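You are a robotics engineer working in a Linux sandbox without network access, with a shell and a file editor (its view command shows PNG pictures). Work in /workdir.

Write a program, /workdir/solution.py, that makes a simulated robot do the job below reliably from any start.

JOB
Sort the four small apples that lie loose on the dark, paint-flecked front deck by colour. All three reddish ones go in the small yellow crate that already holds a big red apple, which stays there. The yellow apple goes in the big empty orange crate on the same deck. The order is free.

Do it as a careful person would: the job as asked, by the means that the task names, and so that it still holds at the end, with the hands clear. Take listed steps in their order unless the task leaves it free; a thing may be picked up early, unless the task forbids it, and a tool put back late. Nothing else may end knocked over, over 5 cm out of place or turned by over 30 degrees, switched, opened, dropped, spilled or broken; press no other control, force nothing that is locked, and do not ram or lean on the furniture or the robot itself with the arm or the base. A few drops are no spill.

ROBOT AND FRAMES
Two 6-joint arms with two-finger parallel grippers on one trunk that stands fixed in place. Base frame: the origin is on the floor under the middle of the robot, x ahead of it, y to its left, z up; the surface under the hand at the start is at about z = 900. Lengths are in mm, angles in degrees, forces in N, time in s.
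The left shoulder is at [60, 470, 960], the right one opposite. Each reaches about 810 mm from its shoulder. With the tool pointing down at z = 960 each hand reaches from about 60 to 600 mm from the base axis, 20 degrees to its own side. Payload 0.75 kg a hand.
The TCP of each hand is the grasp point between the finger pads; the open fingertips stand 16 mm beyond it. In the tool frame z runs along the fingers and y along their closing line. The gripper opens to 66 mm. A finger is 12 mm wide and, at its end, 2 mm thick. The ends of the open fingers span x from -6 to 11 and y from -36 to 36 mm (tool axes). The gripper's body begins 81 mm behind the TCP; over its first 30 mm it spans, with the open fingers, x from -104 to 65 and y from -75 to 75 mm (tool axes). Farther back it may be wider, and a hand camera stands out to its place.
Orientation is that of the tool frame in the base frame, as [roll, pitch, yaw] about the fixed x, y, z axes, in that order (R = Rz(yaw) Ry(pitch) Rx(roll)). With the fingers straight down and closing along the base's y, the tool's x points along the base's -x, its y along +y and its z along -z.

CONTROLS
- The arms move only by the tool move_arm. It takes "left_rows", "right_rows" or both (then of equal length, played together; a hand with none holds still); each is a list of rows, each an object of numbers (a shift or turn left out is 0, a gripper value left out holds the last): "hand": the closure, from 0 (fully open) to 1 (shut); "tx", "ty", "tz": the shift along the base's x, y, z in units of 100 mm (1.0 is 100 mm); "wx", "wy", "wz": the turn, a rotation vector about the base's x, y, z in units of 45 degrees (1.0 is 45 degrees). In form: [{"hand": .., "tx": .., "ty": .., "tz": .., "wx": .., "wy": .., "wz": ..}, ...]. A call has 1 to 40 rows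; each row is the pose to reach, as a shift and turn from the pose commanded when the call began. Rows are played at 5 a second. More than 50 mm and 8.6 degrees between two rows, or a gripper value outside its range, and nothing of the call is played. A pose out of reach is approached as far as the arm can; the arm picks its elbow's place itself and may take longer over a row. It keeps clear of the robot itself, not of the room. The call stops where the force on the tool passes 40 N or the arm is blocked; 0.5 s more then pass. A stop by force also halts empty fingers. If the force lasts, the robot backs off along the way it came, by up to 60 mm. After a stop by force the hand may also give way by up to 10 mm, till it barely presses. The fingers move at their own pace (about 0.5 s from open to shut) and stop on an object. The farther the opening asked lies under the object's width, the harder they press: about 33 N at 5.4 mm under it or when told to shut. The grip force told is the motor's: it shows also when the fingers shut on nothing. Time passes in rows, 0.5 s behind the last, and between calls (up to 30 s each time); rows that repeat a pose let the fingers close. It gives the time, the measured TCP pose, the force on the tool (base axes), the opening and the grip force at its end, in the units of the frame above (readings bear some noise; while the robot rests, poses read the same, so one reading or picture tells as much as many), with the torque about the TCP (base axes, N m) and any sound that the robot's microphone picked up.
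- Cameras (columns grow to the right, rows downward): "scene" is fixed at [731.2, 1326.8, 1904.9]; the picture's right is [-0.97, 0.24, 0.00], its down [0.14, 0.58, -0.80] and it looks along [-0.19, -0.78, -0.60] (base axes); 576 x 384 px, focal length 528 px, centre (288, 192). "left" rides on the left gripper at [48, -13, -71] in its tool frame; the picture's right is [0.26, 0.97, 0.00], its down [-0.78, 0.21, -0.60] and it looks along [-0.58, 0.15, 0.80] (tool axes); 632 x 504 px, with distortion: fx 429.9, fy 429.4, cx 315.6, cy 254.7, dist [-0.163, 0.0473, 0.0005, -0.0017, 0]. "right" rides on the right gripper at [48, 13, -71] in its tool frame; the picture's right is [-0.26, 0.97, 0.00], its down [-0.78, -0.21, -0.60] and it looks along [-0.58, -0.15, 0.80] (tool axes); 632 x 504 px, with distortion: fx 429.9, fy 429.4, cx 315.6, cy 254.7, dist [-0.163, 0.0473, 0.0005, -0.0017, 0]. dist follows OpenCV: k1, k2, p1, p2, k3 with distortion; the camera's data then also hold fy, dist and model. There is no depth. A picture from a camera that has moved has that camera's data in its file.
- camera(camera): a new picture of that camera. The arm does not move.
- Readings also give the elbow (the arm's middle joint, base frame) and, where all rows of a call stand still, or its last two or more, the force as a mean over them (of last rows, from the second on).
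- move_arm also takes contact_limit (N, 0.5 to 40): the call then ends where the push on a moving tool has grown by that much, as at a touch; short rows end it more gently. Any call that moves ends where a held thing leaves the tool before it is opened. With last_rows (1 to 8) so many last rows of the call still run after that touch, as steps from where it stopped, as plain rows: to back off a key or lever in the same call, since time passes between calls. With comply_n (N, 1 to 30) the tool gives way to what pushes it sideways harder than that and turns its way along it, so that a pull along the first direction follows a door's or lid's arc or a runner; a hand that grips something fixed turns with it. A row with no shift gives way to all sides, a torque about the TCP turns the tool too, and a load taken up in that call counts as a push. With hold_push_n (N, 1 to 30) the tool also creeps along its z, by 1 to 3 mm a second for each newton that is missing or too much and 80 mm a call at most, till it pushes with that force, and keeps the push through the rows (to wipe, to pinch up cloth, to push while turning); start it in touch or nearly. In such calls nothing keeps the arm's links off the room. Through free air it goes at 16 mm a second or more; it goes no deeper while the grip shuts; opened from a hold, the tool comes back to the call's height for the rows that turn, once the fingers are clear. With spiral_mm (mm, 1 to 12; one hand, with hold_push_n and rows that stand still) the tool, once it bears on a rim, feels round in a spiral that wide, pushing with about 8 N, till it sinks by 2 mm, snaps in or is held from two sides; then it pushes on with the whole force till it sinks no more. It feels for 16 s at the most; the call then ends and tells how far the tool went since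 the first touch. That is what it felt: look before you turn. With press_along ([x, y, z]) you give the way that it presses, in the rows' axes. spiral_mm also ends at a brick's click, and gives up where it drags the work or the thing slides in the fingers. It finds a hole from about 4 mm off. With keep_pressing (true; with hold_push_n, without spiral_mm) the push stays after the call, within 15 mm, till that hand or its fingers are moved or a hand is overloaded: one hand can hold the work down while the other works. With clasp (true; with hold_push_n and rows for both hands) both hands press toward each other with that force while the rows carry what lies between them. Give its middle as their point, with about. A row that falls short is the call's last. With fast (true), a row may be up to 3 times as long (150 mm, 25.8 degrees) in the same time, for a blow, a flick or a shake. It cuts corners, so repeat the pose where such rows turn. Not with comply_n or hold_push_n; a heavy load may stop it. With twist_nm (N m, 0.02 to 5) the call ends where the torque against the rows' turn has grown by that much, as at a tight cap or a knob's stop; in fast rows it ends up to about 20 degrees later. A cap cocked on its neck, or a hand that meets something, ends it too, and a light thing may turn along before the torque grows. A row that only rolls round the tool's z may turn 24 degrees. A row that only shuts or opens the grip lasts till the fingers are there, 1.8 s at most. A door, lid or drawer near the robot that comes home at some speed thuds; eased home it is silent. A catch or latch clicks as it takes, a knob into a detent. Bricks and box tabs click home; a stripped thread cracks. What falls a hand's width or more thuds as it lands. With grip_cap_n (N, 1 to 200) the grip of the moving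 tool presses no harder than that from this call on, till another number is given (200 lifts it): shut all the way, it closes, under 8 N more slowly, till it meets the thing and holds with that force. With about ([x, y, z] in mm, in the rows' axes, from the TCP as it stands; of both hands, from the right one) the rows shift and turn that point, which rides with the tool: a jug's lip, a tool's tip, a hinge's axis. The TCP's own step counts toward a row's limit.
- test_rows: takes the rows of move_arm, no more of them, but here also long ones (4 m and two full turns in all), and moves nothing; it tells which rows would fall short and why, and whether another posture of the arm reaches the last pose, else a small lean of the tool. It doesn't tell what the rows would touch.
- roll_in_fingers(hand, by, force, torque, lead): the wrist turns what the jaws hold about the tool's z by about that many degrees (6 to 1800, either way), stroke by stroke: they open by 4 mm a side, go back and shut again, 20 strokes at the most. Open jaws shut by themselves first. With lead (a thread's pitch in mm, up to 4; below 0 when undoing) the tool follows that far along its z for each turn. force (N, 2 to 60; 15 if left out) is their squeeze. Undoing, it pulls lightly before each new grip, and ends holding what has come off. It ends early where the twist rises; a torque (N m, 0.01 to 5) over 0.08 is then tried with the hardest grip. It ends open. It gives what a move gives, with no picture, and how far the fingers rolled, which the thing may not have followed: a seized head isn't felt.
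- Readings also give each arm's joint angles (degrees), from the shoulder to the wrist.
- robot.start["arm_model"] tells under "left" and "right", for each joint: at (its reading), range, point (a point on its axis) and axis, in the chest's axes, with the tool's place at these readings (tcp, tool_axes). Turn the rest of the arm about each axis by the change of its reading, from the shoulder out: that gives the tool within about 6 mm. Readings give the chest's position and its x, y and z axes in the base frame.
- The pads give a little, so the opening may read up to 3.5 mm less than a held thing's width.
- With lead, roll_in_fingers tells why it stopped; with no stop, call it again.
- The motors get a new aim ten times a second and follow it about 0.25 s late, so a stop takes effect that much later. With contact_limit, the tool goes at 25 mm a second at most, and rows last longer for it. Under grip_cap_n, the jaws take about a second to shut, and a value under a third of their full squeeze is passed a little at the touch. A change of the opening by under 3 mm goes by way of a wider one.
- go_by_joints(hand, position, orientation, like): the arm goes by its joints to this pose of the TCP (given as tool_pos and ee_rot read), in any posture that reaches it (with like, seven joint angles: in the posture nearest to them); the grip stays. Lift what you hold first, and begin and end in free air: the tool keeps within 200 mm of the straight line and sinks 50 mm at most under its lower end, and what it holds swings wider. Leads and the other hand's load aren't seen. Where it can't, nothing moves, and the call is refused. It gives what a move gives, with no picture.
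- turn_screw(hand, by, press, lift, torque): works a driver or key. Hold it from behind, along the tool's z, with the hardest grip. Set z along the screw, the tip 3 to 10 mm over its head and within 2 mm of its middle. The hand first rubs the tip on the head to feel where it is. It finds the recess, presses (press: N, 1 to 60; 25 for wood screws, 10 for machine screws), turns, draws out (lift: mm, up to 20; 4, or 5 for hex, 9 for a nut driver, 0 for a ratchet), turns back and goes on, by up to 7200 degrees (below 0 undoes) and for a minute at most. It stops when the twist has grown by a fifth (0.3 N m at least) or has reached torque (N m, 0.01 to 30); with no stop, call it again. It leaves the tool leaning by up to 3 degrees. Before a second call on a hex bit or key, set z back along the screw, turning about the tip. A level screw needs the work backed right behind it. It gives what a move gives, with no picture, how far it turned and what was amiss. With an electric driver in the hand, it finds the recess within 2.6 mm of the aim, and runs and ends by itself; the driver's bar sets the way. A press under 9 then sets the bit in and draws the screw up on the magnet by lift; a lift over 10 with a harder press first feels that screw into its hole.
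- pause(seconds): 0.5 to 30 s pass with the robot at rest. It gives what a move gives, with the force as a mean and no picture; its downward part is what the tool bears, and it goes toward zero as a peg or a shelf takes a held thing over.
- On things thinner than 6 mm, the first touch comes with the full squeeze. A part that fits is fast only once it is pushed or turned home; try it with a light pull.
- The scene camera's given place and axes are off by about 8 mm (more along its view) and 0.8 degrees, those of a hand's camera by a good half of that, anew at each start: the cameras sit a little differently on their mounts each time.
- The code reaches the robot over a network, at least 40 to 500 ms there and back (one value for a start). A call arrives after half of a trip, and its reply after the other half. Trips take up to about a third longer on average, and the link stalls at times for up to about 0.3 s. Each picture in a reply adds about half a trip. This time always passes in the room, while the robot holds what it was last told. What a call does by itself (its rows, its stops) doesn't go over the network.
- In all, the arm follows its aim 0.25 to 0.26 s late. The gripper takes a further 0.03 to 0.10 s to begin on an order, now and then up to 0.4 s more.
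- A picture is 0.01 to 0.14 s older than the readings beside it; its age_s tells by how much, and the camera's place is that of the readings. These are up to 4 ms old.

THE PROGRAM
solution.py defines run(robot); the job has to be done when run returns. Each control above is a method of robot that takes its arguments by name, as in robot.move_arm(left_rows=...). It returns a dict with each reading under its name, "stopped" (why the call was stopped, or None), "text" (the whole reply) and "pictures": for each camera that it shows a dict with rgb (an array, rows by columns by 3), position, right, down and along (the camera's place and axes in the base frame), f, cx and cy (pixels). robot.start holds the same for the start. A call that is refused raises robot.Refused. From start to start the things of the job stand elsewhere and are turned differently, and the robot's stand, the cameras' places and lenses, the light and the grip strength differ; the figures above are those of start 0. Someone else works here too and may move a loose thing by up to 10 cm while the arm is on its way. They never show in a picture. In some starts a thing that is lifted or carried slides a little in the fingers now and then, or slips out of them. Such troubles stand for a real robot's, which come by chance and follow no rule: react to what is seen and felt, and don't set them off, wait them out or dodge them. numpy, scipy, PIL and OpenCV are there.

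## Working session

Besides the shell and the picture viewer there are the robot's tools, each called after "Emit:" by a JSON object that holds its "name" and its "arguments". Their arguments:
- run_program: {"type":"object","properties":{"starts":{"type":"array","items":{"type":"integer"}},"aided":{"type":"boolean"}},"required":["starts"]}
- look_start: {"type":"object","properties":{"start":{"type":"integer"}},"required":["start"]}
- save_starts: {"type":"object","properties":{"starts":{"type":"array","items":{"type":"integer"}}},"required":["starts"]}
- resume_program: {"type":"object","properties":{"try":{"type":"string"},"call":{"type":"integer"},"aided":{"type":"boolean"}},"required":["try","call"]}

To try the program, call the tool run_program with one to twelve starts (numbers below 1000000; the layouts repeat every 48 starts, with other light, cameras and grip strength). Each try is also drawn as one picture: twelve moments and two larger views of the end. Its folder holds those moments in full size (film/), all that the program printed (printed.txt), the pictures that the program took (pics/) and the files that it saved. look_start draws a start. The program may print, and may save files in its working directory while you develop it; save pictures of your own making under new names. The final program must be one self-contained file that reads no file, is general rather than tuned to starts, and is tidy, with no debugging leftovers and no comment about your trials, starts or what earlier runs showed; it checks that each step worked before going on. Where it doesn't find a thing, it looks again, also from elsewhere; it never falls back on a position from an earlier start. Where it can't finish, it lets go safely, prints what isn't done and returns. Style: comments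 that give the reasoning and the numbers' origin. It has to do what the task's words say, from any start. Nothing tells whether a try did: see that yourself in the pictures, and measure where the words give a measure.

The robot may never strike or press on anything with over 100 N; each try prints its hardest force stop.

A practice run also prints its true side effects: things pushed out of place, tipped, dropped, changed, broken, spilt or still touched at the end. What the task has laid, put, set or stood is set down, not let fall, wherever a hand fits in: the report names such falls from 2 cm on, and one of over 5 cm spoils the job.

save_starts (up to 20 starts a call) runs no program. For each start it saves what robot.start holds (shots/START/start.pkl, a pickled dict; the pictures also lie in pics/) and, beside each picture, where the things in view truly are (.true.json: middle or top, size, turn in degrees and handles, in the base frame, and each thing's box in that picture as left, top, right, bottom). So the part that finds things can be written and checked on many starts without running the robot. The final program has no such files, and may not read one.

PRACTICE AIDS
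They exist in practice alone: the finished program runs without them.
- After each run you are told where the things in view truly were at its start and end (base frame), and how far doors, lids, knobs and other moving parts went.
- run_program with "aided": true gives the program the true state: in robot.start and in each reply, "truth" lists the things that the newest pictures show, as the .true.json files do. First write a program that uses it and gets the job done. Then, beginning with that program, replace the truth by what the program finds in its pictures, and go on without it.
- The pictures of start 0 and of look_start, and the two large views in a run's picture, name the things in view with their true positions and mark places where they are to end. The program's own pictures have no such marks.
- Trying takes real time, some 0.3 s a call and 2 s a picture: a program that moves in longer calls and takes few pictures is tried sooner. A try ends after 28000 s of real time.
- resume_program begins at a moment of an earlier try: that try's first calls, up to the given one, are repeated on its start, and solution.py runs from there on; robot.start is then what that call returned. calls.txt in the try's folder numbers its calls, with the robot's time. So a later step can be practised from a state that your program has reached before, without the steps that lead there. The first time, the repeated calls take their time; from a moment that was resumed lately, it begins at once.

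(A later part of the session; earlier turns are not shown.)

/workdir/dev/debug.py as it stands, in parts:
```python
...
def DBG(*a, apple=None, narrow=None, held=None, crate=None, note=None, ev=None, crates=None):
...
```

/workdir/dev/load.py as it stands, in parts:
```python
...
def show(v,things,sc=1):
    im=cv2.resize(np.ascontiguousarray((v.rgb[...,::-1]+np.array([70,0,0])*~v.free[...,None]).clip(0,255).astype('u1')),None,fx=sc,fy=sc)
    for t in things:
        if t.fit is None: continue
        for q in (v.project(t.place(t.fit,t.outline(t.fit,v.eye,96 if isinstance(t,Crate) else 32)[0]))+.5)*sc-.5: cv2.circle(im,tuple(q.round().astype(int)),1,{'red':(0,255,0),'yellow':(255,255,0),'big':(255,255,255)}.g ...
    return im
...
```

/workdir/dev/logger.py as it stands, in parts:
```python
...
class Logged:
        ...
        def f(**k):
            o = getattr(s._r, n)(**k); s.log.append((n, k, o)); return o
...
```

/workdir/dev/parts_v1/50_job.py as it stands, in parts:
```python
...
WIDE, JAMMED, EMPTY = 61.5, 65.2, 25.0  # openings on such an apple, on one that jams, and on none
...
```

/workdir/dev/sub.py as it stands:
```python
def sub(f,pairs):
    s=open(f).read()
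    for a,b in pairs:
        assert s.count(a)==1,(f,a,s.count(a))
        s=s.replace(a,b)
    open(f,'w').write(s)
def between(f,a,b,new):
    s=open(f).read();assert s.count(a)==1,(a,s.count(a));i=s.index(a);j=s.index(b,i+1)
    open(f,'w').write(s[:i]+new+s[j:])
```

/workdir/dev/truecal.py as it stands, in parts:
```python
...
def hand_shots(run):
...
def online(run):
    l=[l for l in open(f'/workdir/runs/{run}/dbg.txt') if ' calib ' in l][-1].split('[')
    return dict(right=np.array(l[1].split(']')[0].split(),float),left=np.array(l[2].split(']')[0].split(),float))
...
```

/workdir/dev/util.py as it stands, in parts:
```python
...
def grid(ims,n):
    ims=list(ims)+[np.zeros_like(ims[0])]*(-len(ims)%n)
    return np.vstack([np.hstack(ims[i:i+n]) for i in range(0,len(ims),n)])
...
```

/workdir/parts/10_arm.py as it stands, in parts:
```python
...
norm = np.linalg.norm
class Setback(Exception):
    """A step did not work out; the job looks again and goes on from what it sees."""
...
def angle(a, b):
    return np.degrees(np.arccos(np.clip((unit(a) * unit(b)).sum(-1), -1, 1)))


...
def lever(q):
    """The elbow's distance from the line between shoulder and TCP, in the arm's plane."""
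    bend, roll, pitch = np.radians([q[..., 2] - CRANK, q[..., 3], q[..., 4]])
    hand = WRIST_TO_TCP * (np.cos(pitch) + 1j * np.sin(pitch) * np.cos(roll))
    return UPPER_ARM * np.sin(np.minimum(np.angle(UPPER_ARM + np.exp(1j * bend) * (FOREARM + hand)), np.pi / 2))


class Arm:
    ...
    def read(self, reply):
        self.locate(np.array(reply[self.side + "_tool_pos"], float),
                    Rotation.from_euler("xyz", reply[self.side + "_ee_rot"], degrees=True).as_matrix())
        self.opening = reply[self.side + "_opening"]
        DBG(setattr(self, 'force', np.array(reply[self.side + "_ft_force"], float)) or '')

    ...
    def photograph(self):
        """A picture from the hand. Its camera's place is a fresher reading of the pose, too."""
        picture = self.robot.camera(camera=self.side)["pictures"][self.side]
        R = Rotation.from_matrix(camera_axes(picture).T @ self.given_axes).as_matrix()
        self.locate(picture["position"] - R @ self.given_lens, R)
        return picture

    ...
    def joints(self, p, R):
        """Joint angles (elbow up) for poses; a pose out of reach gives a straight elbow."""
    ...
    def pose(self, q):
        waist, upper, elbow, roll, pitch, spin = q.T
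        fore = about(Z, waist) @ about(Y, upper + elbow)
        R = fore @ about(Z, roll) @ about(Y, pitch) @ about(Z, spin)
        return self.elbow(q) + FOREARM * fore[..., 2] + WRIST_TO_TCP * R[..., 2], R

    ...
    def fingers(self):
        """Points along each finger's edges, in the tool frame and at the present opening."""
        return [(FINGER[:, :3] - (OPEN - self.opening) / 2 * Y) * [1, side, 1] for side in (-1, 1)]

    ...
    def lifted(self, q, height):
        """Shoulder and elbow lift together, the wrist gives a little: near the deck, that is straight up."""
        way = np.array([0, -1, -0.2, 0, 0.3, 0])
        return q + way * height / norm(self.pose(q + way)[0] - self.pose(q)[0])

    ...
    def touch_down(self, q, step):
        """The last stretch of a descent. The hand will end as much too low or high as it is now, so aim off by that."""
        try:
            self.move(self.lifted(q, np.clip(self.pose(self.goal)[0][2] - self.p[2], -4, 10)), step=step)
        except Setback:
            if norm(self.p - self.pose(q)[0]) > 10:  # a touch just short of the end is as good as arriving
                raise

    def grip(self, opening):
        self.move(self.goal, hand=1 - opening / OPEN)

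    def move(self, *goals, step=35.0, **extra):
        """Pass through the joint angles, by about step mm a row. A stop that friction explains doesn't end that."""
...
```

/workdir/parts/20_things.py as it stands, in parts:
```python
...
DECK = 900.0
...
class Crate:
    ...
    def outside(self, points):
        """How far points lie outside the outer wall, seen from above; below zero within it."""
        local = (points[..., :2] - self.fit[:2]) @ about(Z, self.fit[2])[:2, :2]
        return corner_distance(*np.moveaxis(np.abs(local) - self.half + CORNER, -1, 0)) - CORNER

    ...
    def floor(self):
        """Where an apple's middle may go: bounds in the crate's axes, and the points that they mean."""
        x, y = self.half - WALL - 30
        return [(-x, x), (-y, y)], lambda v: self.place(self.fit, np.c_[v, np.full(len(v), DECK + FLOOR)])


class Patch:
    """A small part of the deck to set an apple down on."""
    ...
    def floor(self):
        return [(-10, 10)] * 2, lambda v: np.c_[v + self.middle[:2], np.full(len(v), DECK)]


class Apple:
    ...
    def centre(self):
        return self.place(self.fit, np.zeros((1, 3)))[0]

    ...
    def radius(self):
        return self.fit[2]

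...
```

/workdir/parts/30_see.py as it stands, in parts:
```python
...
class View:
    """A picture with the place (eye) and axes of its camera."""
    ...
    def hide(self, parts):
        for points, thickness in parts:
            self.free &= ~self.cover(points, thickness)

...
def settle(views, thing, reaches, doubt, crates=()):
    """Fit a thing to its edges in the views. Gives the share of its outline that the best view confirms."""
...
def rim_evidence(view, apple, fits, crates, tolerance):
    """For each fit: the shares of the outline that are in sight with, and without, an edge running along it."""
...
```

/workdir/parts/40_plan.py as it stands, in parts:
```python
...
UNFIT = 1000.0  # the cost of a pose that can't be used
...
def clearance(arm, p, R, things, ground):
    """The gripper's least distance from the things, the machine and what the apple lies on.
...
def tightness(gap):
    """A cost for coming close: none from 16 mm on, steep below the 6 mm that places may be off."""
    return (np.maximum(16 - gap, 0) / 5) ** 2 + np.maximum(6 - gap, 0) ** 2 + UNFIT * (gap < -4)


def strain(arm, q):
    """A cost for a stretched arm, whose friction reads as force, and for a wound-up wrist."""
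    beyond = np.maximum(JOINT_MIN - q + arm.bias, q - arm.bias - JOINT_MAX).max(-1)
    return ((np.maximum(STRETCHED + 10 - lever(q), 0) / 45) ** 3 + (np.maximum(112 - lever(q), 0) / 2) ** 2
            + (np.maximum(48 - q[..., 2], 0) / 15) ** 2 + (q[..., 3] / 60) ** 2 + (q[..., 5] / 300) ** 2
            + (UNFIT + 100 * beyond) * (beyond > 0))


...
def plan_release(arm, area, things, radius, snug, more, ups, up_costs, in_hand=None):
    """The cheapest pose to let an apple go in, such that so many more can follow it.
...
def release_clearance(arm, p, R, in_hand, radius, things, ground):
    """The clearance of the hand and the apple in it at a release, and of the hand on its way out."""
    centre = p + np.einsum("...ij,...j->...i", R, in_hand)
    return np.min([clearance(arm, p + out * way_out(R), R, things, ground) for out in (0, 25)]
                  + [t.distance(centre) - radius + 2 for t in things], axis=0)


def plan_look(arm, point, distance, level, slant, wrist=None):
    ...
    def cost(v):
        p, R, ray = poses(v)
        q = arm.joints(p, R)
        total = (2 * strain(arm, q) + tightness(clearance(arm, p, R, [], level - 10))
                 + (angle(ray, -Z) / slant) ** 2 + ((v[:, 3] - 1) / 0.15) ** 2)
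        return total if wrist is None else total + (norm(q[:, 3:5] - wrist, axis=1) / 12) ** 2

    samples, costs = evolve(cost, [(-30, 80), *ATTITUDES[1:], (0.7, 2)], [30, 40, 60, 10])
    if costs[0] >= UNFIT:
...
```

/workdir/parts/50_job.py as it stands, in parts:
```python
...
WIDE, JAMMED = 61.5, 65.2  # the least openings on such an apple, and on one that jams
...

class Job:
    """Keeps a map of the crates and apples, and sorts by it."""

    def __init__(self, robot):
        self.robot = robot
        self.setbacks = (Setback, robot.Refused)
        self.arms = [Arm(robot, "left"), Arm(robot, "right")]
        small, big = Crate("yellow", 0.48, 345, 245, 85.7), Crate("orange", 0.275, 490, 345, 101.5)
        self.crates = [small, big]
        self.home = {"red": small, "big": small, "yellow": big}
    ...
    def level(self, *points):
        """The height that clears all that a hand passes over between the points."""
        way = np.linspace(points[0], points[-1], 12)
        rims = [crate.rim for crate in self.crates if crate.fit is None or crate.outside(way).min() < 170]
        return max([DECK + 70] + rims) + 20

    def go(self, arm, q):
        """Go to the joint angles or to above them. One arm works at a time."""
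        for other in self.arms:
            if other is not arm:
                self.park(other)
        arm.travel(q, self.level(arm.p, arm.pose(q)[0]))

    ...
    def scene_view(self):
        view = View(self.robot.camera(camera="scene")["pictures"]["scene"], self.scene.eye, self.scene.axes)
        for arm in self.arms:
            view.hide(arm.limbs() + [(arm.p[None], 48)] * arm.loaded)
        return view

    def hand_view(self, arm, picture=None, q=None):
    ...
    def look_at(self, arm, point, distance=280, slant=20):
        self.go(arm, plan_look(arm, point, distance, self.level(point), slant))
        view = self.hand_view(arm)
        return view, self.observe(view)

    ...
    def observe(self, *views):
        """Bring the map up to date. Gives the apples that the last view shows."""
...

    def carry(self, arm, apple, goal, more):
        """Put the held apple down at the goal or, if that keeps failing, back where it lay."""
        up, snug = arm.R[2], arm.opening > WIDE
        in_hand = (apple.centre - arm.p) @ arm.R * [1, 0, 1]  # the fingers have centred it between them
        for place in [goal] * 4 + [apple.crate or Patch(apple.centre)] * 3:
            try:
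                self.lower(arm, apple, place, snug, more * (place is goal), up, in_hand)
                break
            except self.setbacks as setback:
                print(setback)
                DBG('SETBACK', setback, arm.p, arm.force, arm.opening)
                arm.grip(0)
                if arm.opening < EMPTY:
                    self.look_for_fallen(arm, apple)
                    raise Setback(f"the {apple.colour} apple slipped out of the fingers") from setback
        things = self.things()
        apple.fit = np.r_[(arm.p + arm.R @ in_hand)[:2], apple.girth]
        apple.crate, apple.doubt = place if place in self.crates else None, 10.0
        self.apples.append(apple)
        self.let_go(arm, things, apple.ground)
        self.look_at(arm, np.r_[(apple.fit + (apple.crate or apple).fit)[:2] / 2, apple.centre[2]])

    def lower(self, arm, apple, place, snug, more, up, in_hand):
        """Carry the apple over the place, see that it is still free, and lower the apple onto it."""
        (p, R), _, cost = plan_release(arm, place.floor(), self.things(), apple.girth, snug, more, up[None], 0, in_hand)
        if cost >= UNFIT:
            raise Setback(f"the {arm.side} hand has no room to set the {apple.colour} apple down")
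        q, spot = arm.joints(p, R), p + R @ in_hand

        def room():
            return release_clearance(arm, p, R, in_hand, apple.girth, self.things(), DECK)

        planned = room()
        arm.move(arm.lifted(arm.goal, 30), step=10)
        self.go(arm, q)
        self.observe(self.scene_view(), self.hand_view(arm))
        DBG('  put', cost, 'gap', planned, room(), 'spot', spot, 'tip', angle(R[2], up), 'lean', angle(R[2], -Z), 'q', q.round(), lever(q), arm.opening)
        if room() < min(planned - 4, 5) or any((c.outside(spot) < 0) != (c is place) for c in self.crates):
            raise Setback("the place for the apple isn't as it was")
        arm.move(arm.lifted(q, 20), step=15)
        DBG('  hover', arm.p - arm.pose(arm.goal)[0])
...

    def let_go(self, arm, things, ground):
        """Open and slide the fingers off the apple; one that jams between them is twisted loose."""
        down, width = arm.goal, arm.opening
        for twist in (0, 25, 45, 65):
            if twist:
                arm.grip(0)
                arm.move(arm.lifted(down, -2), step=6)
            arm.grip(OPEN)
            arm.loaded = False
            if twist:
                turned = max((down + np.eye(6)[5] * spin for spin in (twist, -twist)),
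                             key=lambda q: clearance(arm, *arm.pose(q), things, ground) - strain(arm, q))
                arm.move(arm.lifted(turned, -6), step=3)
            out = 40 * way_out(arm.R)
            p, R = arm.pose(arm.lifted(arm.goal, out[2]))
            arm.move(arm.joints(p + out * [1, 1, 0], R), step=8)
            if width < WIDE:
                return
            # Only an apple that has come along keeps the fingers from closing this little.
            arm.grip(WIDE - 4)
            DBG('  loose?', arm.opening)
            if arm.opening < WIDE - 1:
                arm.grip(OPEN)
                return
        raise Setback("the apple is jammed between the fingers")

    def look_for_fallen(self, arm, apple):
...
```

```bash
cd /workdir && cat dev/heldtest.py dev/moved.py; grep -hE "grip|held|put|down" runs/011_start14/dbg.txt | cut -c1-170
```

```text
__name__='x'
exec(open('/workdir/dev/truecal.py').read())
class Held(Apple):
    def place(self, fit, local):
        fit = fit[..., None, :]
        return local * fit[..., 2:] + fit @ np.array([X, Z, 0 * Y])
ims=[]
for run in sys.argv[1:]:
    job,A,S,log=hand_shots(run)
    for h,a in A.items():
        for s in S[h]:
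            if not 40<s['op']<65:continue
            t=min([t for t in s['T'] if t['size'][0]<70],key=lambda t:norm(t['centre']-s['p']));r={58:30,60:32,61:33,66:33}[t['size'][0]]
            v=View(s['pic'],a.lens,a.lens_axes);a.opening=s['op'];v.hide([(f,1.5) for f in a.fingers()])
            b=Held([4,3,r],None);sh=settle([v],b,(12,6,3),[8,8,.8])
            print(run,s['i'],t['size'][0],b.fit,'%.2f'%sh,np.ravel(rim_evidence(v,b,b.fit[None],[],2))*100)
            ims.append(cv2.putText(cv2.resize(show(v,[b]),(316,252)),'#%d'%s['i'],(5,20),0,.6,(255,255,255),2))
cv2.imwrite('g.png',grid(ims[:24],6))
exec(open('/workdir/dev/load.py').read())
for run in sys.argv[1:]:
    log=pickle.load(open(f'{run}/log.pkl','rb'))[0];T={};prev={}
    for i,(n,k,o) in enumerate(log):
        if 'left_opening' in o:last=o
        for key in T:
            T[key][1]=min(T[key][1],*[norm(T[key][0]-last[h+'_tool_pos']) for h in('left','right')])
        for t in o.get('truth') or []:
            key=t['size'][0];c=np.array(t['centre'],float)
            d=min(norm(c-last[h+'_tool_pos']) for h in('left','right'))
            if key in T and norm(T[key][0]-c)>3 and (T[key][1]>45 or key>70):print(run,i,key,T[key][0],'->',c,'hand %.0f'%T[key][1])
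            T[key]=[c,d]
#49   grip 55.4 [0.4 0.4 0.6] [-3.1  3.3  4.1]
#50   held  RELERR [ 1.8 -0.1  1. ] tilt 4
#55   put 0.0 gap 23.3 23.3 spot [440.  399.6 934.1] tip 0.0 lean 19.3 q [-10.  -0. 116.   0.  45.  -1.] 302.8 55.1
#58   down  [-0.5  0.6 -1.6] [-1.4  0.5  3.7] 54.8 RELERR [-1.3  1.2  2.5] tilt 5
#78   grip 54.1 [-0.  -0.2 -1.1] [-0.1 -1.2  5.9]
#79   held  RELERR [-0.9  0.8  0.1] tilt 0
#85   put 0.4 gap 17.5 17.9 spot [ 603.9 -243.5  935.3] tip 2.8 lean 9.5 q [  24.   45.   46.   -4.   81. -156.] 183.4 49.8
#88   down  [ 0.8 -1.2 -2.1] [ 2.6 -0.6  5.3] 49.8 RELERR [-1.8  1.  10.8] tilt 7
#109   grip 54.5 [ 0.2  0.3 -0.1] [1.6 1.4 7.5]
#110   held  RELERR [-3.6 -2.9 -0.5] tilt 0
#115   put 0.7 gap 16.1 16.1 spot [660.3 -97.3 936.1] tip 6.5 lean 42.5 q [32. 51. 42.  2. 44.  0.] 150.0 52.5
#118   down  [-0.9 -0.1 -2.8] [4.9 2.4 4. ] 52.5 RELERR [-7.  -5.5  6.7] tilt 9
#138   grip 63.7 [1.5 0.4 1.9] [-1.4 -0.7  7.3]
#139   held  RELERR [3.7 4.2 1.8] tilt 4
#143   put 0.5 gap 16.5 16.5 spot [ 653.3 -179.5  937. ] tip 0.9 lean 31.5 q [ 25.  45.  48.   5.  56. -12.] 174.7 63.7
#146   down  [ 0.1 -2.4  0.4] [-21.8 -10.9  -0.5] 63.7 RELERR [5.8 2.  0.6] tilt 4
```

```bash
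cd /workdir && cat > dev/heldtest.py <<'EOF'
__name__='x'
exec(open('/workdir/dev/truecal.py').read())
class Held(Apple):
    def place(self, fit, local):
        fit = fit[..., None, :]
        return local * fit[..., 2:] + fit @ np.array([X, Z, 0 * Y])
ims=[]
for run in sys.argv[1:]:
    job,A,S,log=hand_shots(run);E=online(run)
    for h,a in A.items():
        first={}
        for s in S[h]:
            if not 40<s['op']<65:continue
            t=min([t for t in s['T'] if t['size'][0]<70],key=lambda t:norm(t['centre']-s['p']));k=t['size'][0];r={58:30,60:32,61:33,66:33}[k]
            v=View(s['pic'],a.lens,a.lens_axes);a.opening=s['op'];v.hide([(f,1.5) for f in a.fingers()])
            p,R=a.pose(s['q']+E[h][:6]);true=(t['centre']-p-E[h][6:9])@R
            if k not in first:
                b=Held([3,3,r],None);sh=settle([v],b,(10,5,3),[6,6,2]);first[k]=b.fit,true,s['op']
            b=Held(first[k][0],None);sh=settle([v],b,(12,6,3),[10,10,.01])
            print(run,s['i'],k,'seen',(b.fit-first[k][0])[:2],'true',(true-first[k][1])[[0,2]],'op %.1f'%(s['op']-first[k][2]),'%.2f'%sh,np.ravel(rim_evidence(v,b,b.fit[None],[],2))*100)
            ims.append(cv2.putText(cv2.resize(show(v,[b]),(316,252)),'#%d'%s['i'],(5,20),0,.6,(255,255,255),2))
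cv2.imwrite('g.png',grid(ims[:12],6))
EOF
python dev/heldtest.py 011_start{14,16,18,19,0,3}
```

```text
011_start14 50 58.0 seen [-0.   0.1] true [0. 0.] op 0.0 0.65 [67.6  7.4]
011_start14 55 58.0 seen [ 1.6 -1.4] true [ 2.7 -3.1] op -0.3 0.62 [63.6  8.3]
011_start14 58 58.0 seen [ 1.8 -1.5] true [ 4. -3.] op -0.6 0.62 [63.2  8.7]
011_start14 79 60.0 seen [ 0. -0.] true [0. 0.] op 0.0 0.73 [68.8  0. ]
011_start14 85 60.0 seen [ -3.  -10.8] true [  0.9 -10.3] op -4.3 0.46 [46.9  0. ]
011_start14 88 60.0 seen [-7.2  6.2] true [  0.3 -10.9] op -4.3 0.31 [33.1 35.7]
011_start14 110 61.0 seen [-0.   0.1] true [0. 0.] op 0.0 0.48 [50.7 18. ]
011_start14 115 61.0 seen [-1.3 -1.2] true [-1.8 -9.1] op -2.0 0.50 [55.5 13.2]
011_start14 118 61.0 seen [-1.2 -0.4] true [-2.1 -8.8] op -2.0 0.48 [54.7 14. ]
011_start14 139 66.0 seen [-0.1  0.1] true [0. 0.] op 0.0 0.54 [63.1 18.2]
011_start14 143 66.0 seen [0.7 0.3] true [-0.3  1.5] op 0.0 0.52 [60.6 20.7]
011_start14 146 66.0 seen [0.7 0.2] true [0.3 1.4] op 0.0 0.52 [60.5 20.8]
011_start16 51 58.0 seen [-0. -0.] true [0. 0.] op 0.0 0.62 [70.1  1.8]
011_start16 56 58.0 seen [-0.1  0.3] true [-0.6  0.2] op 0.0 0.67 [71.3  3.7]
011_start16 59 58.0 seen [ 0.1 -0.1] true [-1.  -0.2] op 0.0 0.62 [68.5  3.4]
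011_start16 80 60.0 seen [ 0. -0.] true [0. 0.] op 0.0 0.73 [71.9  0. ]
011_start16 84 60.0 seen [ 0.5 -2.8] true [-0.6 -2.9] op -0.9 0.67 [71.9  0. ]
011_start16 87 60.0 seen [ 0.2 -2.7] true [ 0.  -3.7] op -0.9 0.71 [71.9  0. ]
011_start16 107 61.0 seen [-0. -0.] true [0. 0.] op 0.0 0.73 [71.9  0. ]
011_start16 111 61.0 seen [-2.6 -3.1] true [-0.8 -4.3] op -1.5 0.67 [68.8  0. ]
011_start16 114 61.0 seen [-2.7 -2.4] true [-0.6 -3.9] op -1.5 0.69 [68.8  0. ]
011_start16 135 66.0 seen [ 0. -0.] true [0. 0.] op 0.0 0.62 [71.2  6.9]
011_start16 140 66.0 seen [-0.2  0.1] true [-2.6  2.6] op 0.0 0.65 [70.8  7.3]
011_start16 143 66.0 seen [ 0.9 -8.1] true [-2.7  1.6] op 0.0 0.40 [44.1 30.9]
011_start18 53 58.0 seen [ 0. -0.] true [0. 0.] op 0.0 0.69 [74.7  3.4]
011_start18 57 58.0 seen [-0.2 -1.6] true [ 1.6 -1.4] op -0.9 0.65 [72.3  2.7]
011_start18 60 58.0 seen [-0.3 -1.2] true [ 2.  -1.6] op -0.9 0.65 [72.2  2.8]
011_start18 82 60.0 seen [-0. -0.] true [0. 0.] op 0.0 0.73 [71.9  0. ]
011_start18 86 60.0 seen [-0.1  0.1] true [-2.2  1.2] op 0.0 0.73 [71.9  0. ]
011_start18 89 60.0 seen [-0.   0.1] true [-2.   0.2] op 0.0 0.73 [71.9  0. ]
011_start18 109 61.0 seen [-0. -0.] true [0. 0.] op 0.0 0.71 [71.6  3.4]
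011_start18 114 61.0 seen [-0.1 -0.4] true [-0.3 -1.4] op 0.0 0.65 [72.5  2.5]
011_start18 117 61.0 seen [-0.  -0.3] true [-1.3 -2. ] op 0.0 0.67 [72.7  2.3]
011_start18 138 66.0 seen [0. 0.] true [0. 0.] op 0.0 0.62 [71.5  6.6]
011_start18 143 66.0 seen [0.2 0.2] true [ 3.  -3.8] op 0.0 0.62 [74.8  3.4]
011_start18 146 66.0 seen [0.2 0.1] true [ 2.9 -3.4] op 0.0 0.58 [68.8  9.3]
011_start19 50 58.0 seen [-0.   0.1] true [0. 0.] op 0.0 0.75 [75.  0.]
011_start19 55 58.0 seen [ 1.2 -4.8] true [-2.4  1.4] op 0.0 0.50 [61.9 13.1]
011_start19 58 58.0 seen [-0.   0.1] true [-1.2  0.6] op 0.0 0.75 [75.  0.]
011_start19 80 60.0 seen [ 0.  -0.1] true [0. 0.] op 0.0 0.69 [73.2  1.8]
011_start19 85 60.0 seen [ 0.7 -0.9] true [12.4  0.9] op -0.4 0.65 [73.9  1.1]
011_start19 88 60.0 seen [ 0.4 -0.8] true [12.2  0.1] op -0.4 0.69 [73.9  1.1]
011_start19 109 61.0 seen [ 0. -0.] true [0. 0.] op 0.0 0.73 [75.  0.]
011_start19 114 61.0 seen [-0.2 -0. ] true [17.4 -2.3] op 0.0 0.67 [75.  0.]
011_start19 117 61.0 seen [-0.4  0.1] true [16.1 -2.3] op 0.0 0.69 [73.5  1.5]
011_start19 138 66.0 seen [ 0.2 -0.1] true [0. 0.] op 0.0 0.42 [54.8 20.2]
011_start19 143 66.0 seen [ 2.5 -6.3] true [ 15.  -10.6] op -2.3 0.56 [58.  13.9]
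011_start19 146 66.0 seen [ 7.2 -9.5] true [ 14.9 -10.5] op -2.3 0.21 [30.1 41.8]
011_start0 52 58.0 seen [-0.  -0.1] true [0. 0.] op 0.0 0.56 [62.   9.9]
011_start0 57 58.0 seen [0.  0.2] true [0.5 0.1] op 0.0 0.58 [62.9  9. ]
011_start0 60 58.0 seen [0.1 0. ] true [-0.2  0.6] op 0.0 0.62 [60.1 11.7]
011_start0 81 60.0 seen [ 0. -0.] true [0. 0.] op 0.0 0.75 [74.7  0.3]
011_start0 87 60.0 seen [-0.2 -0.2] true [-2.3 -0.5] op -0.2 0.67 [73.4  1.6]
011_start0 90 60.0 seen [-0.4  0.1] true [-2.3 -0.7] op -0.2 0.69 [75.  0.]
011_start0 113 61.0 seen [ 0.6 -8.2] true [0. 0.] op 0.0 0.33 [46.  22.8]
011_start0 118 61.0 seen [-0.1  5.1] true [ 2.6 -1.2] op 0.0 0.48 [54.9 23.2]
011_start0 121 61.0 seen [0.1 5.3] true [ 2.3 -0.9] op 0.0 0.42 [51.2 23.8]
011_start0 141 66.0 seen [0. 0.] true [0. 0.] op 0.0 0.62 [69.2  9. ]
011_start0 146 66.0 seen [-0.5  1. ] true [-1.5  2. ] op 0.0 0.60 [69.1  9. ]
011_start0 149 66.0 seen [0.2 0.4] true [-1.1  1.4] op 0.0 0.46 [65.4 15.8]
011_start3 53 58.0 seen [ 0.  -0.1] true [0. 0.] op 0.0 0.69 [70.6  1.3]
011_start3 58 58.0 seen [-0.  -0.1] true [ 2.  -0.1] op 0.0 0.71 [70.5  1.4]
011_start3 61 58.0 seen [-0.1  0.1] true [1.6 0.5] op 0.0 0.67 [69.9  2. ]
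011_start3 84 60.0 seen [ 0. -0.] true [0. 0.] op 0.0 0.73 [71.9  0. ]
011_start3 88 60.0 seen [-0.1 -0. ] true [ 1.5 -1.1] op 0.0 0.73 [71.9  0. ]
011_start3 91 60.0 seen [-0.  -0.2] true [ 0.9 -0.7] op 0.0 0.69 [71.9  0. ]
011_start3 113 61.0 seen [ 0.1 -0.2] true [0. 0.] op 0.0 0.52 [54.5 14.2]
011_start3 118 61.0 seen [0.3 7.9] true [ 0.2 -1.3] op 0.0 0.33 [42.1 32.9]
011_start3 121 61.0 seen [0.5 7.7] true [ 0.2 -1. ] op 0.0 0.40 [45.3 29.7]
011_start3 142 66.0 seen [ 0. -0.] true [0. 0.] op 0.0 0.79 [78.   0.1]
011_start3 146 66.0 seen [-0.2 -0.7] true [-0.2 -0.7] op -0.2 0.71 [78.1  0. ]
011_start3 149 66.0 seen [-0.2 -0.1] true [ 0.2 -0.4] op -0.2 0.77 [78.   0.1]
numpy/_core/fromnumeric.py:3860: RuntimeWarning: Mean of empty slice.
  return _methods._mean(a, axis=axis, dtype=dtype,
numpy/_core/_methods.py:144: RuntimeWarning: invalid value encountered in scalar divide
  ret = ret.dtype.type(ret / rcount)
```

```bash
cd /workdir && python - <<'EOF'
import sys;sys.path.insert(0,'dev')
from sub import *
open('parts/20_things.py','a').write('''

class HeldApple(Apple):
    """A ball between the fingers. Its fit is x and z in the tool frame, and the radius."""

    def place(self, fit, local):
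        fit = fit[..., None, :]
        return local * fit[..., 2:] + fit[..., :2] @ [X, Z]
''')
open('parts/30_see.py','a').write('''

def find_held(arm, radius):
    """Where the held apple shows in the tool frame. It isn't quite a ball, so only changes of this can be trusted."""
    view = View(arm.photograph(), arm.lens, arm.lens_axes)
    view.hide([(finger, 1.5) for finger in arm.fingers()])
    fits = np.array(list(itertools.product(range(-20, 26), range(-25, 26), [radius])))
    scores = np.dot([1, -0.5], rim_evidence(view, HeldApple(fits[0], None), fits, [], 2.5))
    return np.average(fits[:, :2], axis=0, weights=np.exp(40 * scores)) @ [X, Z]
''')
between('dev/heldtest.py',"class Held","ims=[]","")
between('dev/heldtest.py',"            if k not in first:","cv2.imwrite","""            a.photograph=lambda:s['pic'];f=find_held(a,r)
            if k not in first:first[k]=f,true,s['op'];print();print(run,k,f[[0,2]],end=' ');continue
            print('| seen',(f-first[k][0])[[0,2]],'true',(true-first[k][1])[[0,2]],'op %.1f'%(s['op']-first[k][2]),end=' ')
#""")
EOF
python dev/heldtest.py 011_start{14,16,18,19,0,3,5,7,8,10,12,17} 010_start{4,13} 2>&1 | grep -v -i warn
```

```text
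011_start14 58.0 [1.9 3.6] | seen [ 1.9 -1.3] true [ 2.7 -3.1] op -0.3 | seen [ 2.1 -1.3] true [ 4. -3.] op -0.6 
011_start14 60.0 [ 3.3 -0.4] | seen [ -3.6 -12. ] true [  0.9 -10.3] op -4.3 | seen [ -3.8 -10.4] true [  0.3 -10.9] op -4.3 
011_start14 61.0 [2.4 1.6] | seen [-2.2 -7.3] true [-1.8 -9.1] op -2.0 | seen [-1.9 -6.4] true [-2.1 -8.8] op -2.0 
011_start14 66.0 [2.4 6.8] | seen [0.8 0.1] true [-0.3  1.5] op 0.0 | seen [ 0.6 -0.2] true [0.3 1.4] op 0.0 
011_start16 58.0 [2.7 0.9] | seen [0.7 0.2] true [-0.6  0.2] op 0.0 | seen [0.5 0.1] true [-1.  -0.2] op 0.0 
011_start16 60.0 [ 4.8 -2.3] | seen [ 0.2 -3.3] true [-0.6 -2.9] op -0.9 | seen [ 0.1 -2.3] true [ 0.  -3.7] op -0.9 
011_start16 61.0 [ 4.  -1.3] | seen [-2.7 -4.3] true [-0.8 -4.3] op -1.5 | seen [-2.8 -3.2] true [-0.6 -3.9] op -1.5 
011_start16 66.0 [5.3 1. ] | seen [-0.8  0.8] true [-2.6  2.6] op 0.0 | seen [-0.8  0.6] true [-2.7  1.6] op 0.0 
011_start18 58.0 [0.7 3.8] | seen [ 0.6 -1.8] true [ 1.6 -1.4] op -0.9 | seen [-0.3 -1.4] true [ 2.  -1.6] op -0.9 
011_start18 60.0 [ 2.8 -0.6] | seen [ 0.1 -1.2] true [-2.2  1.2] op 0.0 | seen [ 0.  -0.6] true [-2.   0.2] op 0.0 
011_start18 61.0 [3.2 1.9] | seen [-0.2 -1.1] true [-0.3 -1.4] op 0.0 | seen [-0.4  0.1] true [-1.3 -2. ] op 0.0 
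011_start18 66.0 [3.8 6.4] | seen [ 0.3 -0.6] true [ 3.  -3.8] op 0.0 | seen [-0.  -0.2] true [ 2.9 -3.4] op 0.0 
011_start19 58.0 [-0.9  4.4] | seen [ 0.4 -0.8] true [-2.4  1.4] op 0.0 | seen [0.3 0. ] true [-1.2  0.6] op 0.0 
011_start19 60.0 [ 5.2 -3.4] | seen [0.5 1.1] true [12.4  0.9] op -0.4 | seen [0.2 1.5] true [12.2  0.1] op -0.4 
011_start19 61.0 [ 4.7 -0.2] | seen [-0.4 -0.7] true [17.4 -2.3] op 0.0 | seen [-0.8 -0.1] true [16.1 -2.3] op 0.0 
011_start19 66.0 [ 5.6 -1.6] | seen [ 2.3 -7.5] true [ 15.  -10.6] op -2.3 | seen [  3.3 -11.3] true [ 14.9 -10.5] op -2.3 
011_start0 58.0 [-0.4 -2.4] | seen [0.  0.6] true [0.5 0.1] op 0.0 | seen [-0.   0.5] true [-0.2  0.6] op 0.0 
011_start0 60.0 [3.5 1.1] | seen [-0.3  0.3] true [-2.3 -0.5] op -0.2 | seen [-0.5  0.1] true [-2.3 -0.7] op -0.2 
011_start0 61.0 [4.3 0. ] | seen [-0.4  1. ] true [ 2.6 -1.2] op 0.0 | seen [-0.6  1.4] true [ 2.3 -0.9] op 0.0 
011_start0 66.0 [3.5 5.1] | seen [-0.4 -0.1] true [-1.5  2. ] op 0.0 | seen [-0.7  0.6] true [-1.1  1.4] op 0.0 
011_start3 58.0 [ 3. -2.] | seen [-0.1  0.5] true [ 2.  -0.1] op 0.0 | seen [-0.2  0.7] true [1.6 0.5] op 0.0 
011_start3 60.0 [ 5.9 -4.9] | seen [-0.2  0.1] true [ 1.5 -1.1] op 0.0 | seen [-0.2  0.1] true [ 0.9 -0.7] op 0.0 
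011_start3 61.0 [ 6.  -6.9] | seen [-0.2  2.2] true [ 0.2 -1.3] op 0.0 | seen [-0.7  4.9] true [ 0.2 -1. ] op 0.0 
011_start3 66.0 [4.3 1.8] | seen [-0.   0.2] true [-0.2 -0.7] op -0.2 | seen [-0.1  0.1] true [ 0.2 -0.4] op -0.2 
011_start5 58.0 [ 0.7 -1.4] | seen [-0.1  0.2] true [-0.7  1.8] op -0.3 | seen [-0.1 -0.5] true [-0.4  1.7] op -0.3 
011_start5 60.0 [ 4.  -0.5] | seen [-0.1 -0.2] true [-3.6  0.1] op 0.0 | seen [-0.4 -0.3] true [-3.6 -0.1] op 0.0 
011_start5 61.0 [2.5 4.5] | seen [-0.5  0.2] true [0.2 0.4] op 0.0 | seen [-0.2 -0.1] true [0.6 0. ] op 0.0 
011_start5 66.0 [3.7 2.9] | seen [ 0.  -0.3] true [ 1.  -0.9] op 0.0 | seen [0.3 0.6] true [ 1.  -1.1] op 0.0 
011_start7 58.0 [2.8 0.5] | seen [ 3.8 -3.9] true [ 4.7 -4.4] op -0.3 | seen [ 3.5 -3.9] true [ 5.3 -3.6] op -0.3 
011_start7 60.0 [ 4.6 -2.3] | seen [-0.1  0.1] true [-0.6 -0.5] op 0.0 | seen [-0.2  0.2] true [-0.8 -0.5] op 0.0 
011_start7 61.0 [2.1 5. ] | seen [-0.2 -0.1] true [-1.3  0.3] op -0.2 | seen [-0.4 -0.2] true [-0.9  0.4] op 0.0 
011_start7 66.0 [3.2 3.6] | seen [ 0.4 -1. ] true [-0.9  0.6] op 0.0 | seen [-0.1 -0.3] true [-1.4  0.6] op 0.0 
011_start8 58.0 [ 0.3 -1.9] | seen [ 0.4 -0.2] true [ 4.5 -4.4] op 0.0 | seen [ 0.1 -0. ] true [ 4.  -4.3] op 0.0 
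011_start8 60.0 [ 2.8 -1. ] | seen [-0.2  0.3] true [ 4.3 -0.1] op -0.1 | seen [-0.1 -0.1] true [3.9 0.2] op -0.1 
011_start8 61.0 [ 3.7 -0.1] | seen [-0.3  0.1] true [-2.7  0.6] op 0.0 | seen [-0.1  0.2] true [-2.2  0.7] op 0.0 
011_start8 66.0 [ 3.2 -0.1] | seen [-0.3  0.1] true [1.8 1.2] op 0.0 | seen [-0.3  0.1] true [1.4 1.3] op 0.0 
011_start10 58.0 [ 1.2 -1.4] | seen [ 0.3 -0.2] true [-1.6  0.7] op 0.0 | seen [-0.2  0. ] true [-1.2  0.4] op 0.0 
011_start10 60.0 [ 5.7 -5.6] | seen [-0.2 -0. ] true [ 0.7 -1.4] op 0.0 | seen [-0.   0.1] true [ 0.5 -1.7] op 0.0 
011_start10 61.0 [3.1 1.6] | seen [-0.2  0. ] true [1.1 1. ] op -0.4 | seen [-0.3  0.2] true [1.3 0.6] op -0.4 
011_start10 66.0 [4.6 5.1] | seen [0.  0.1] true [ 2.5 -0.3] op 0.0 | seen [-0.3 -0.2] true [ 2.3 -0.6] op 0.0 
011_start12 58.0 [ 4.5 -6.5] | seen [0.3 1. ] true [ 2.2 -1.7] op 0.0 | seen [0.2 0.7] true [ 2.1 -2.4] op 0.0 
011_start12 60.0 [ 4.6 -0.9] | seen [-0.2 -0.5] true [-1.3 -0. ] op 0.0 | seen [-0.  -0.2] true [-1.5  0.4] op 0.0 
011_start12 61.0 [2.7 0.2] | seen [-0.6  0.4] true [-4.7  1.2] op 0.0 | seen [-0.2  0.7] true [-5.   1.4] op 0.0 
011_start12 66.0 [2.9 0.7] | seen [-0.2  0.1] true [ 0.9 -0.2] op 0.0 | seen [-0.8  0.7] true [ 1.1 -0.3] op 0.0 
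011_start17 58.0 [ 3.2 -3.1] | seen [ 0.1 -0.1] true [ 2.3 -2.8] op 0.0 | seen [-0.3 -0.1] true [ 1.1 -1.7] op 0.0 
011_start17 60.0 [ 3.1 -2.3] | seen [-0.2  0.4] true [-0.8 -0.8] op 0.0 | seen [-0.6  1. ] true [-0.8 -1. ] op -0.1 
011_start17 61.0 [1.7 1.1] | seen [-0.  -0.8] true [-0.1 -0. ] op 0.0 | seen [-1.2  0.4] true [-0.7 -0.6] op 0.0 
011_start17 66.0 [4.2 2.7] | seen [-0.7  0.1] true [-0.3 -0. ] op 0.0 | seen [-3.1  1.3] true [-0.6 -0.5] op 0.0 
010_start4 58.0 [4.9 0.1] | seen [ 0.2 -0.5] true [ 1.9 -5.3] op 0.0 | seen [1.4 0.4] true [ 3.  -5.8] op -0.8 
010_start4 60.0 [2.6 0.7] | seen [-0.8 -2.9] true [ 1.3 -1.9] op -1.3 | seen [-0.6 -3.1] true [ 0.8 -1.5] op -1.3 
010_start4 61.0 [4.2 7.6] | seen [ 0.4 -4.6] true [0.8 0.5] op 0.0 | seen [-5.7 -0.6] true [ 0.2 -1.8] op -1.0 
010_start4 66.0 [3.3 6.4] | seen [0.1 2.7] true [2.6 2.8] op -0.4 | seen [-0.3  2.9] true [2.4 2. ] op -0.3 
010_start13 58.0 [0.9 0.5] | seen [-0.1  0.4] true [ 1.3 -0.6] op -0.3 | seen [0.1 0. ] true [0.8 1.5] op -0.3 
010_start13 61.0 [4.4 0.2] | seen [0.4 1. ] true [-1.8  0.9] op 0.0 | seen [-1.   5.2] true [-2.  -0.4] op 0.0 
010_start13 66.0 [1.2 8.7] | seen [ 0.7 -0.1] true [-1.   2.2] op -0.3 | seen [0.5 1.1] true [-1.8  0.9] op -0.3 
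010_start13 60.0 [3.6 1.9] | seen [ 0.1 -0. ] true [7.5 1.1] op -0.6 | seen [0.1 0.8] true [7.4 0.8] op -0.6 
```

```bash
cd /workdir && python - <<'EOF'
import sys;sys.path.insert(0,'dev')
from sub import *
sub('parts/40_plan.py',[
("""        total = (2 * strain(arm, q) + tightness(clearance(arm, p, R, [], level - 10))
                 + (angle(ray, -Z) / slant) ** 2 + ((v[:, 3] - 1) / 0.15) ** 2)
""","""        total = (2 * strain(arm, q) + tightness(clearance(arm, p, R, [], level - 10))
                 + (angle(ray, -Z) / slant) ** 2 + ((v[:, 3] - 1) / 0.15) ** 2)
        # With its shoulder leaning far back, the arm errs in other ways than it does at work.
        total += (np.minimum(q[:, 1] + 20, 0) / 7) ** 2
""")])
between('parts/50_job.py',"    def carry(self","    def let_go(self",'''    def carry(self, arm, apple, goal, more):
        """Put the held apple down at the goal or, if that keeps failing, back where it lay."""
        hold = Hold(arm, apple)
        for place in [goal] * 6 + [apple.crate or Patch(apple.centre)] * 4:
            try:
                self.lower(arm, hold, place, more * (place is goal))
                break
            except self.setbacks as setback:
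                print(setback)
                DBG('SETBACK', setback, arm.p, arm.force, arm.opening)
                arm.grip(0)
                if arm.opening < EMPTY:
                    self.look_for_fallen(arm, apple)
                    raise Setback(f"the {apple.colour} apple slipped out of the fingers") from setback
        things = self.things()
        apple.fit = np.r_[(arm.p + arm.R @ hold.in_hand)[:2], apple.girth]
        apple.crate, apple.doubt = place if place in self.crates else None, 10.0
        self.apples.append(apple)
        self.let_go(arm, things, apple.ground)
        self.look_at(arm, np.r_[(apple.fit + (apple.crate or apple).fit)[:2] / 2, apple.centre[2]])

    def lower(self, arm, hold, place, more):
        """Carry the apple over the place, see that all is still as planned, and lower the apple onto it."""
        (p, R), in_hand, cost = plan_release(arm, place.floor(), self.things(), hold.radius, hold.snug, more,
                                             hold.up[None], 0, hold.in_hand)
        if cost >= UNFIT:
            raise Setback(f"the {arm.side} hand has no room to set the apple down")
        q, spot = arm.joints(p, R), p + R @ in_hand

        def room():
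            return release_clearance(arm, p, R, in_hand, hold.radius, self.things(), DECK)

        planned = room()
        if arm.p[2] < self.level(arm.p):
            arm.move(arm.lifted(arm.goal, 30), step=10)
        self.go(arm, q)
        picture = arm.photograph()
        self.observe(self.scene_view(), self.hand_view(arm, picture, arm.q))
        DBG('  put', cost, 'gap', planned, room(), 'spot', spot, 'tip', angle(R[2], hold.up), 'lean', angle(R[2], -Z), 'q', q.round(), lever(q), arm.opening)
        hold.check(picture)
        if room() < min(planned - 4, 5) or any((c.outside(spot) < 0) != (c is place) for c in self.crates):
            raise Setback("the place for the apple isn't as it was")
        arm.move(arm.lifted(q, 20), step=15)
        DBG('  hover', arm.p - arm.pose(arm.goal)[0])
        arm.touch_down(arm.lifted(q, -1), step=5)
        DBG('  down', arm.photograph() and '', arm.p - p, arm.force, arm.opening, held=arm.p + arm.R @ in_hand, crate=place if place in self.crates else self.crates[0])
        if arm.opening < EMPTY:
            raise Setback("the fingers are empty")

''')
sub('parts/50_job.py',[('''class Job:
''','''class Hold:
    """How an apple that has just been gripped sits in the fingers, in the tool frame."""

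    def __init__(self, arm, apple):
        self.arm, self.radius = arm, apple.girth
        self.up, self.snug = arm.R[2], arm.opening > WIDE
        self.in_hand = (apple.centre - arm.p) @ arm.R * [1, 0, 1]  # the fingers have centred it between them
        self.shown = find_held(arm, arm.photograph(), self.radius)

    def check(self, picture):
        """Follow the apple if it has slid by more than the 2 or 3 mm that pictures of it differ anyway."""
        if self.arm.opening < EMPTY:
            raise Setback("the fingers are empty")
        slide = find_held(self.arm, picture, self.radius) - self.shown
        if norm(slide) > 3.5:
            self.in_hand, self.shown = self.in_hand + slide, self.shown + slide
            raise Setback(f"the apple has slid by {norm(slide):.0f} mm in the fingers")


class Job:
''')])
sub('parts/30_see.py',[("def find_held(arm, radius):","def find_held(arm, picture, radius):"),("View(arm.photograph(), arm.lens, arm.lens_axes)","View(picture, arm.lens, arm.lens_axes)")])
sub('dev/heldtest.py',[("find_held(a,r)","find_held(a,s['pic'],r)")])
EOF
./build.sh
```

```text
(no output)
```

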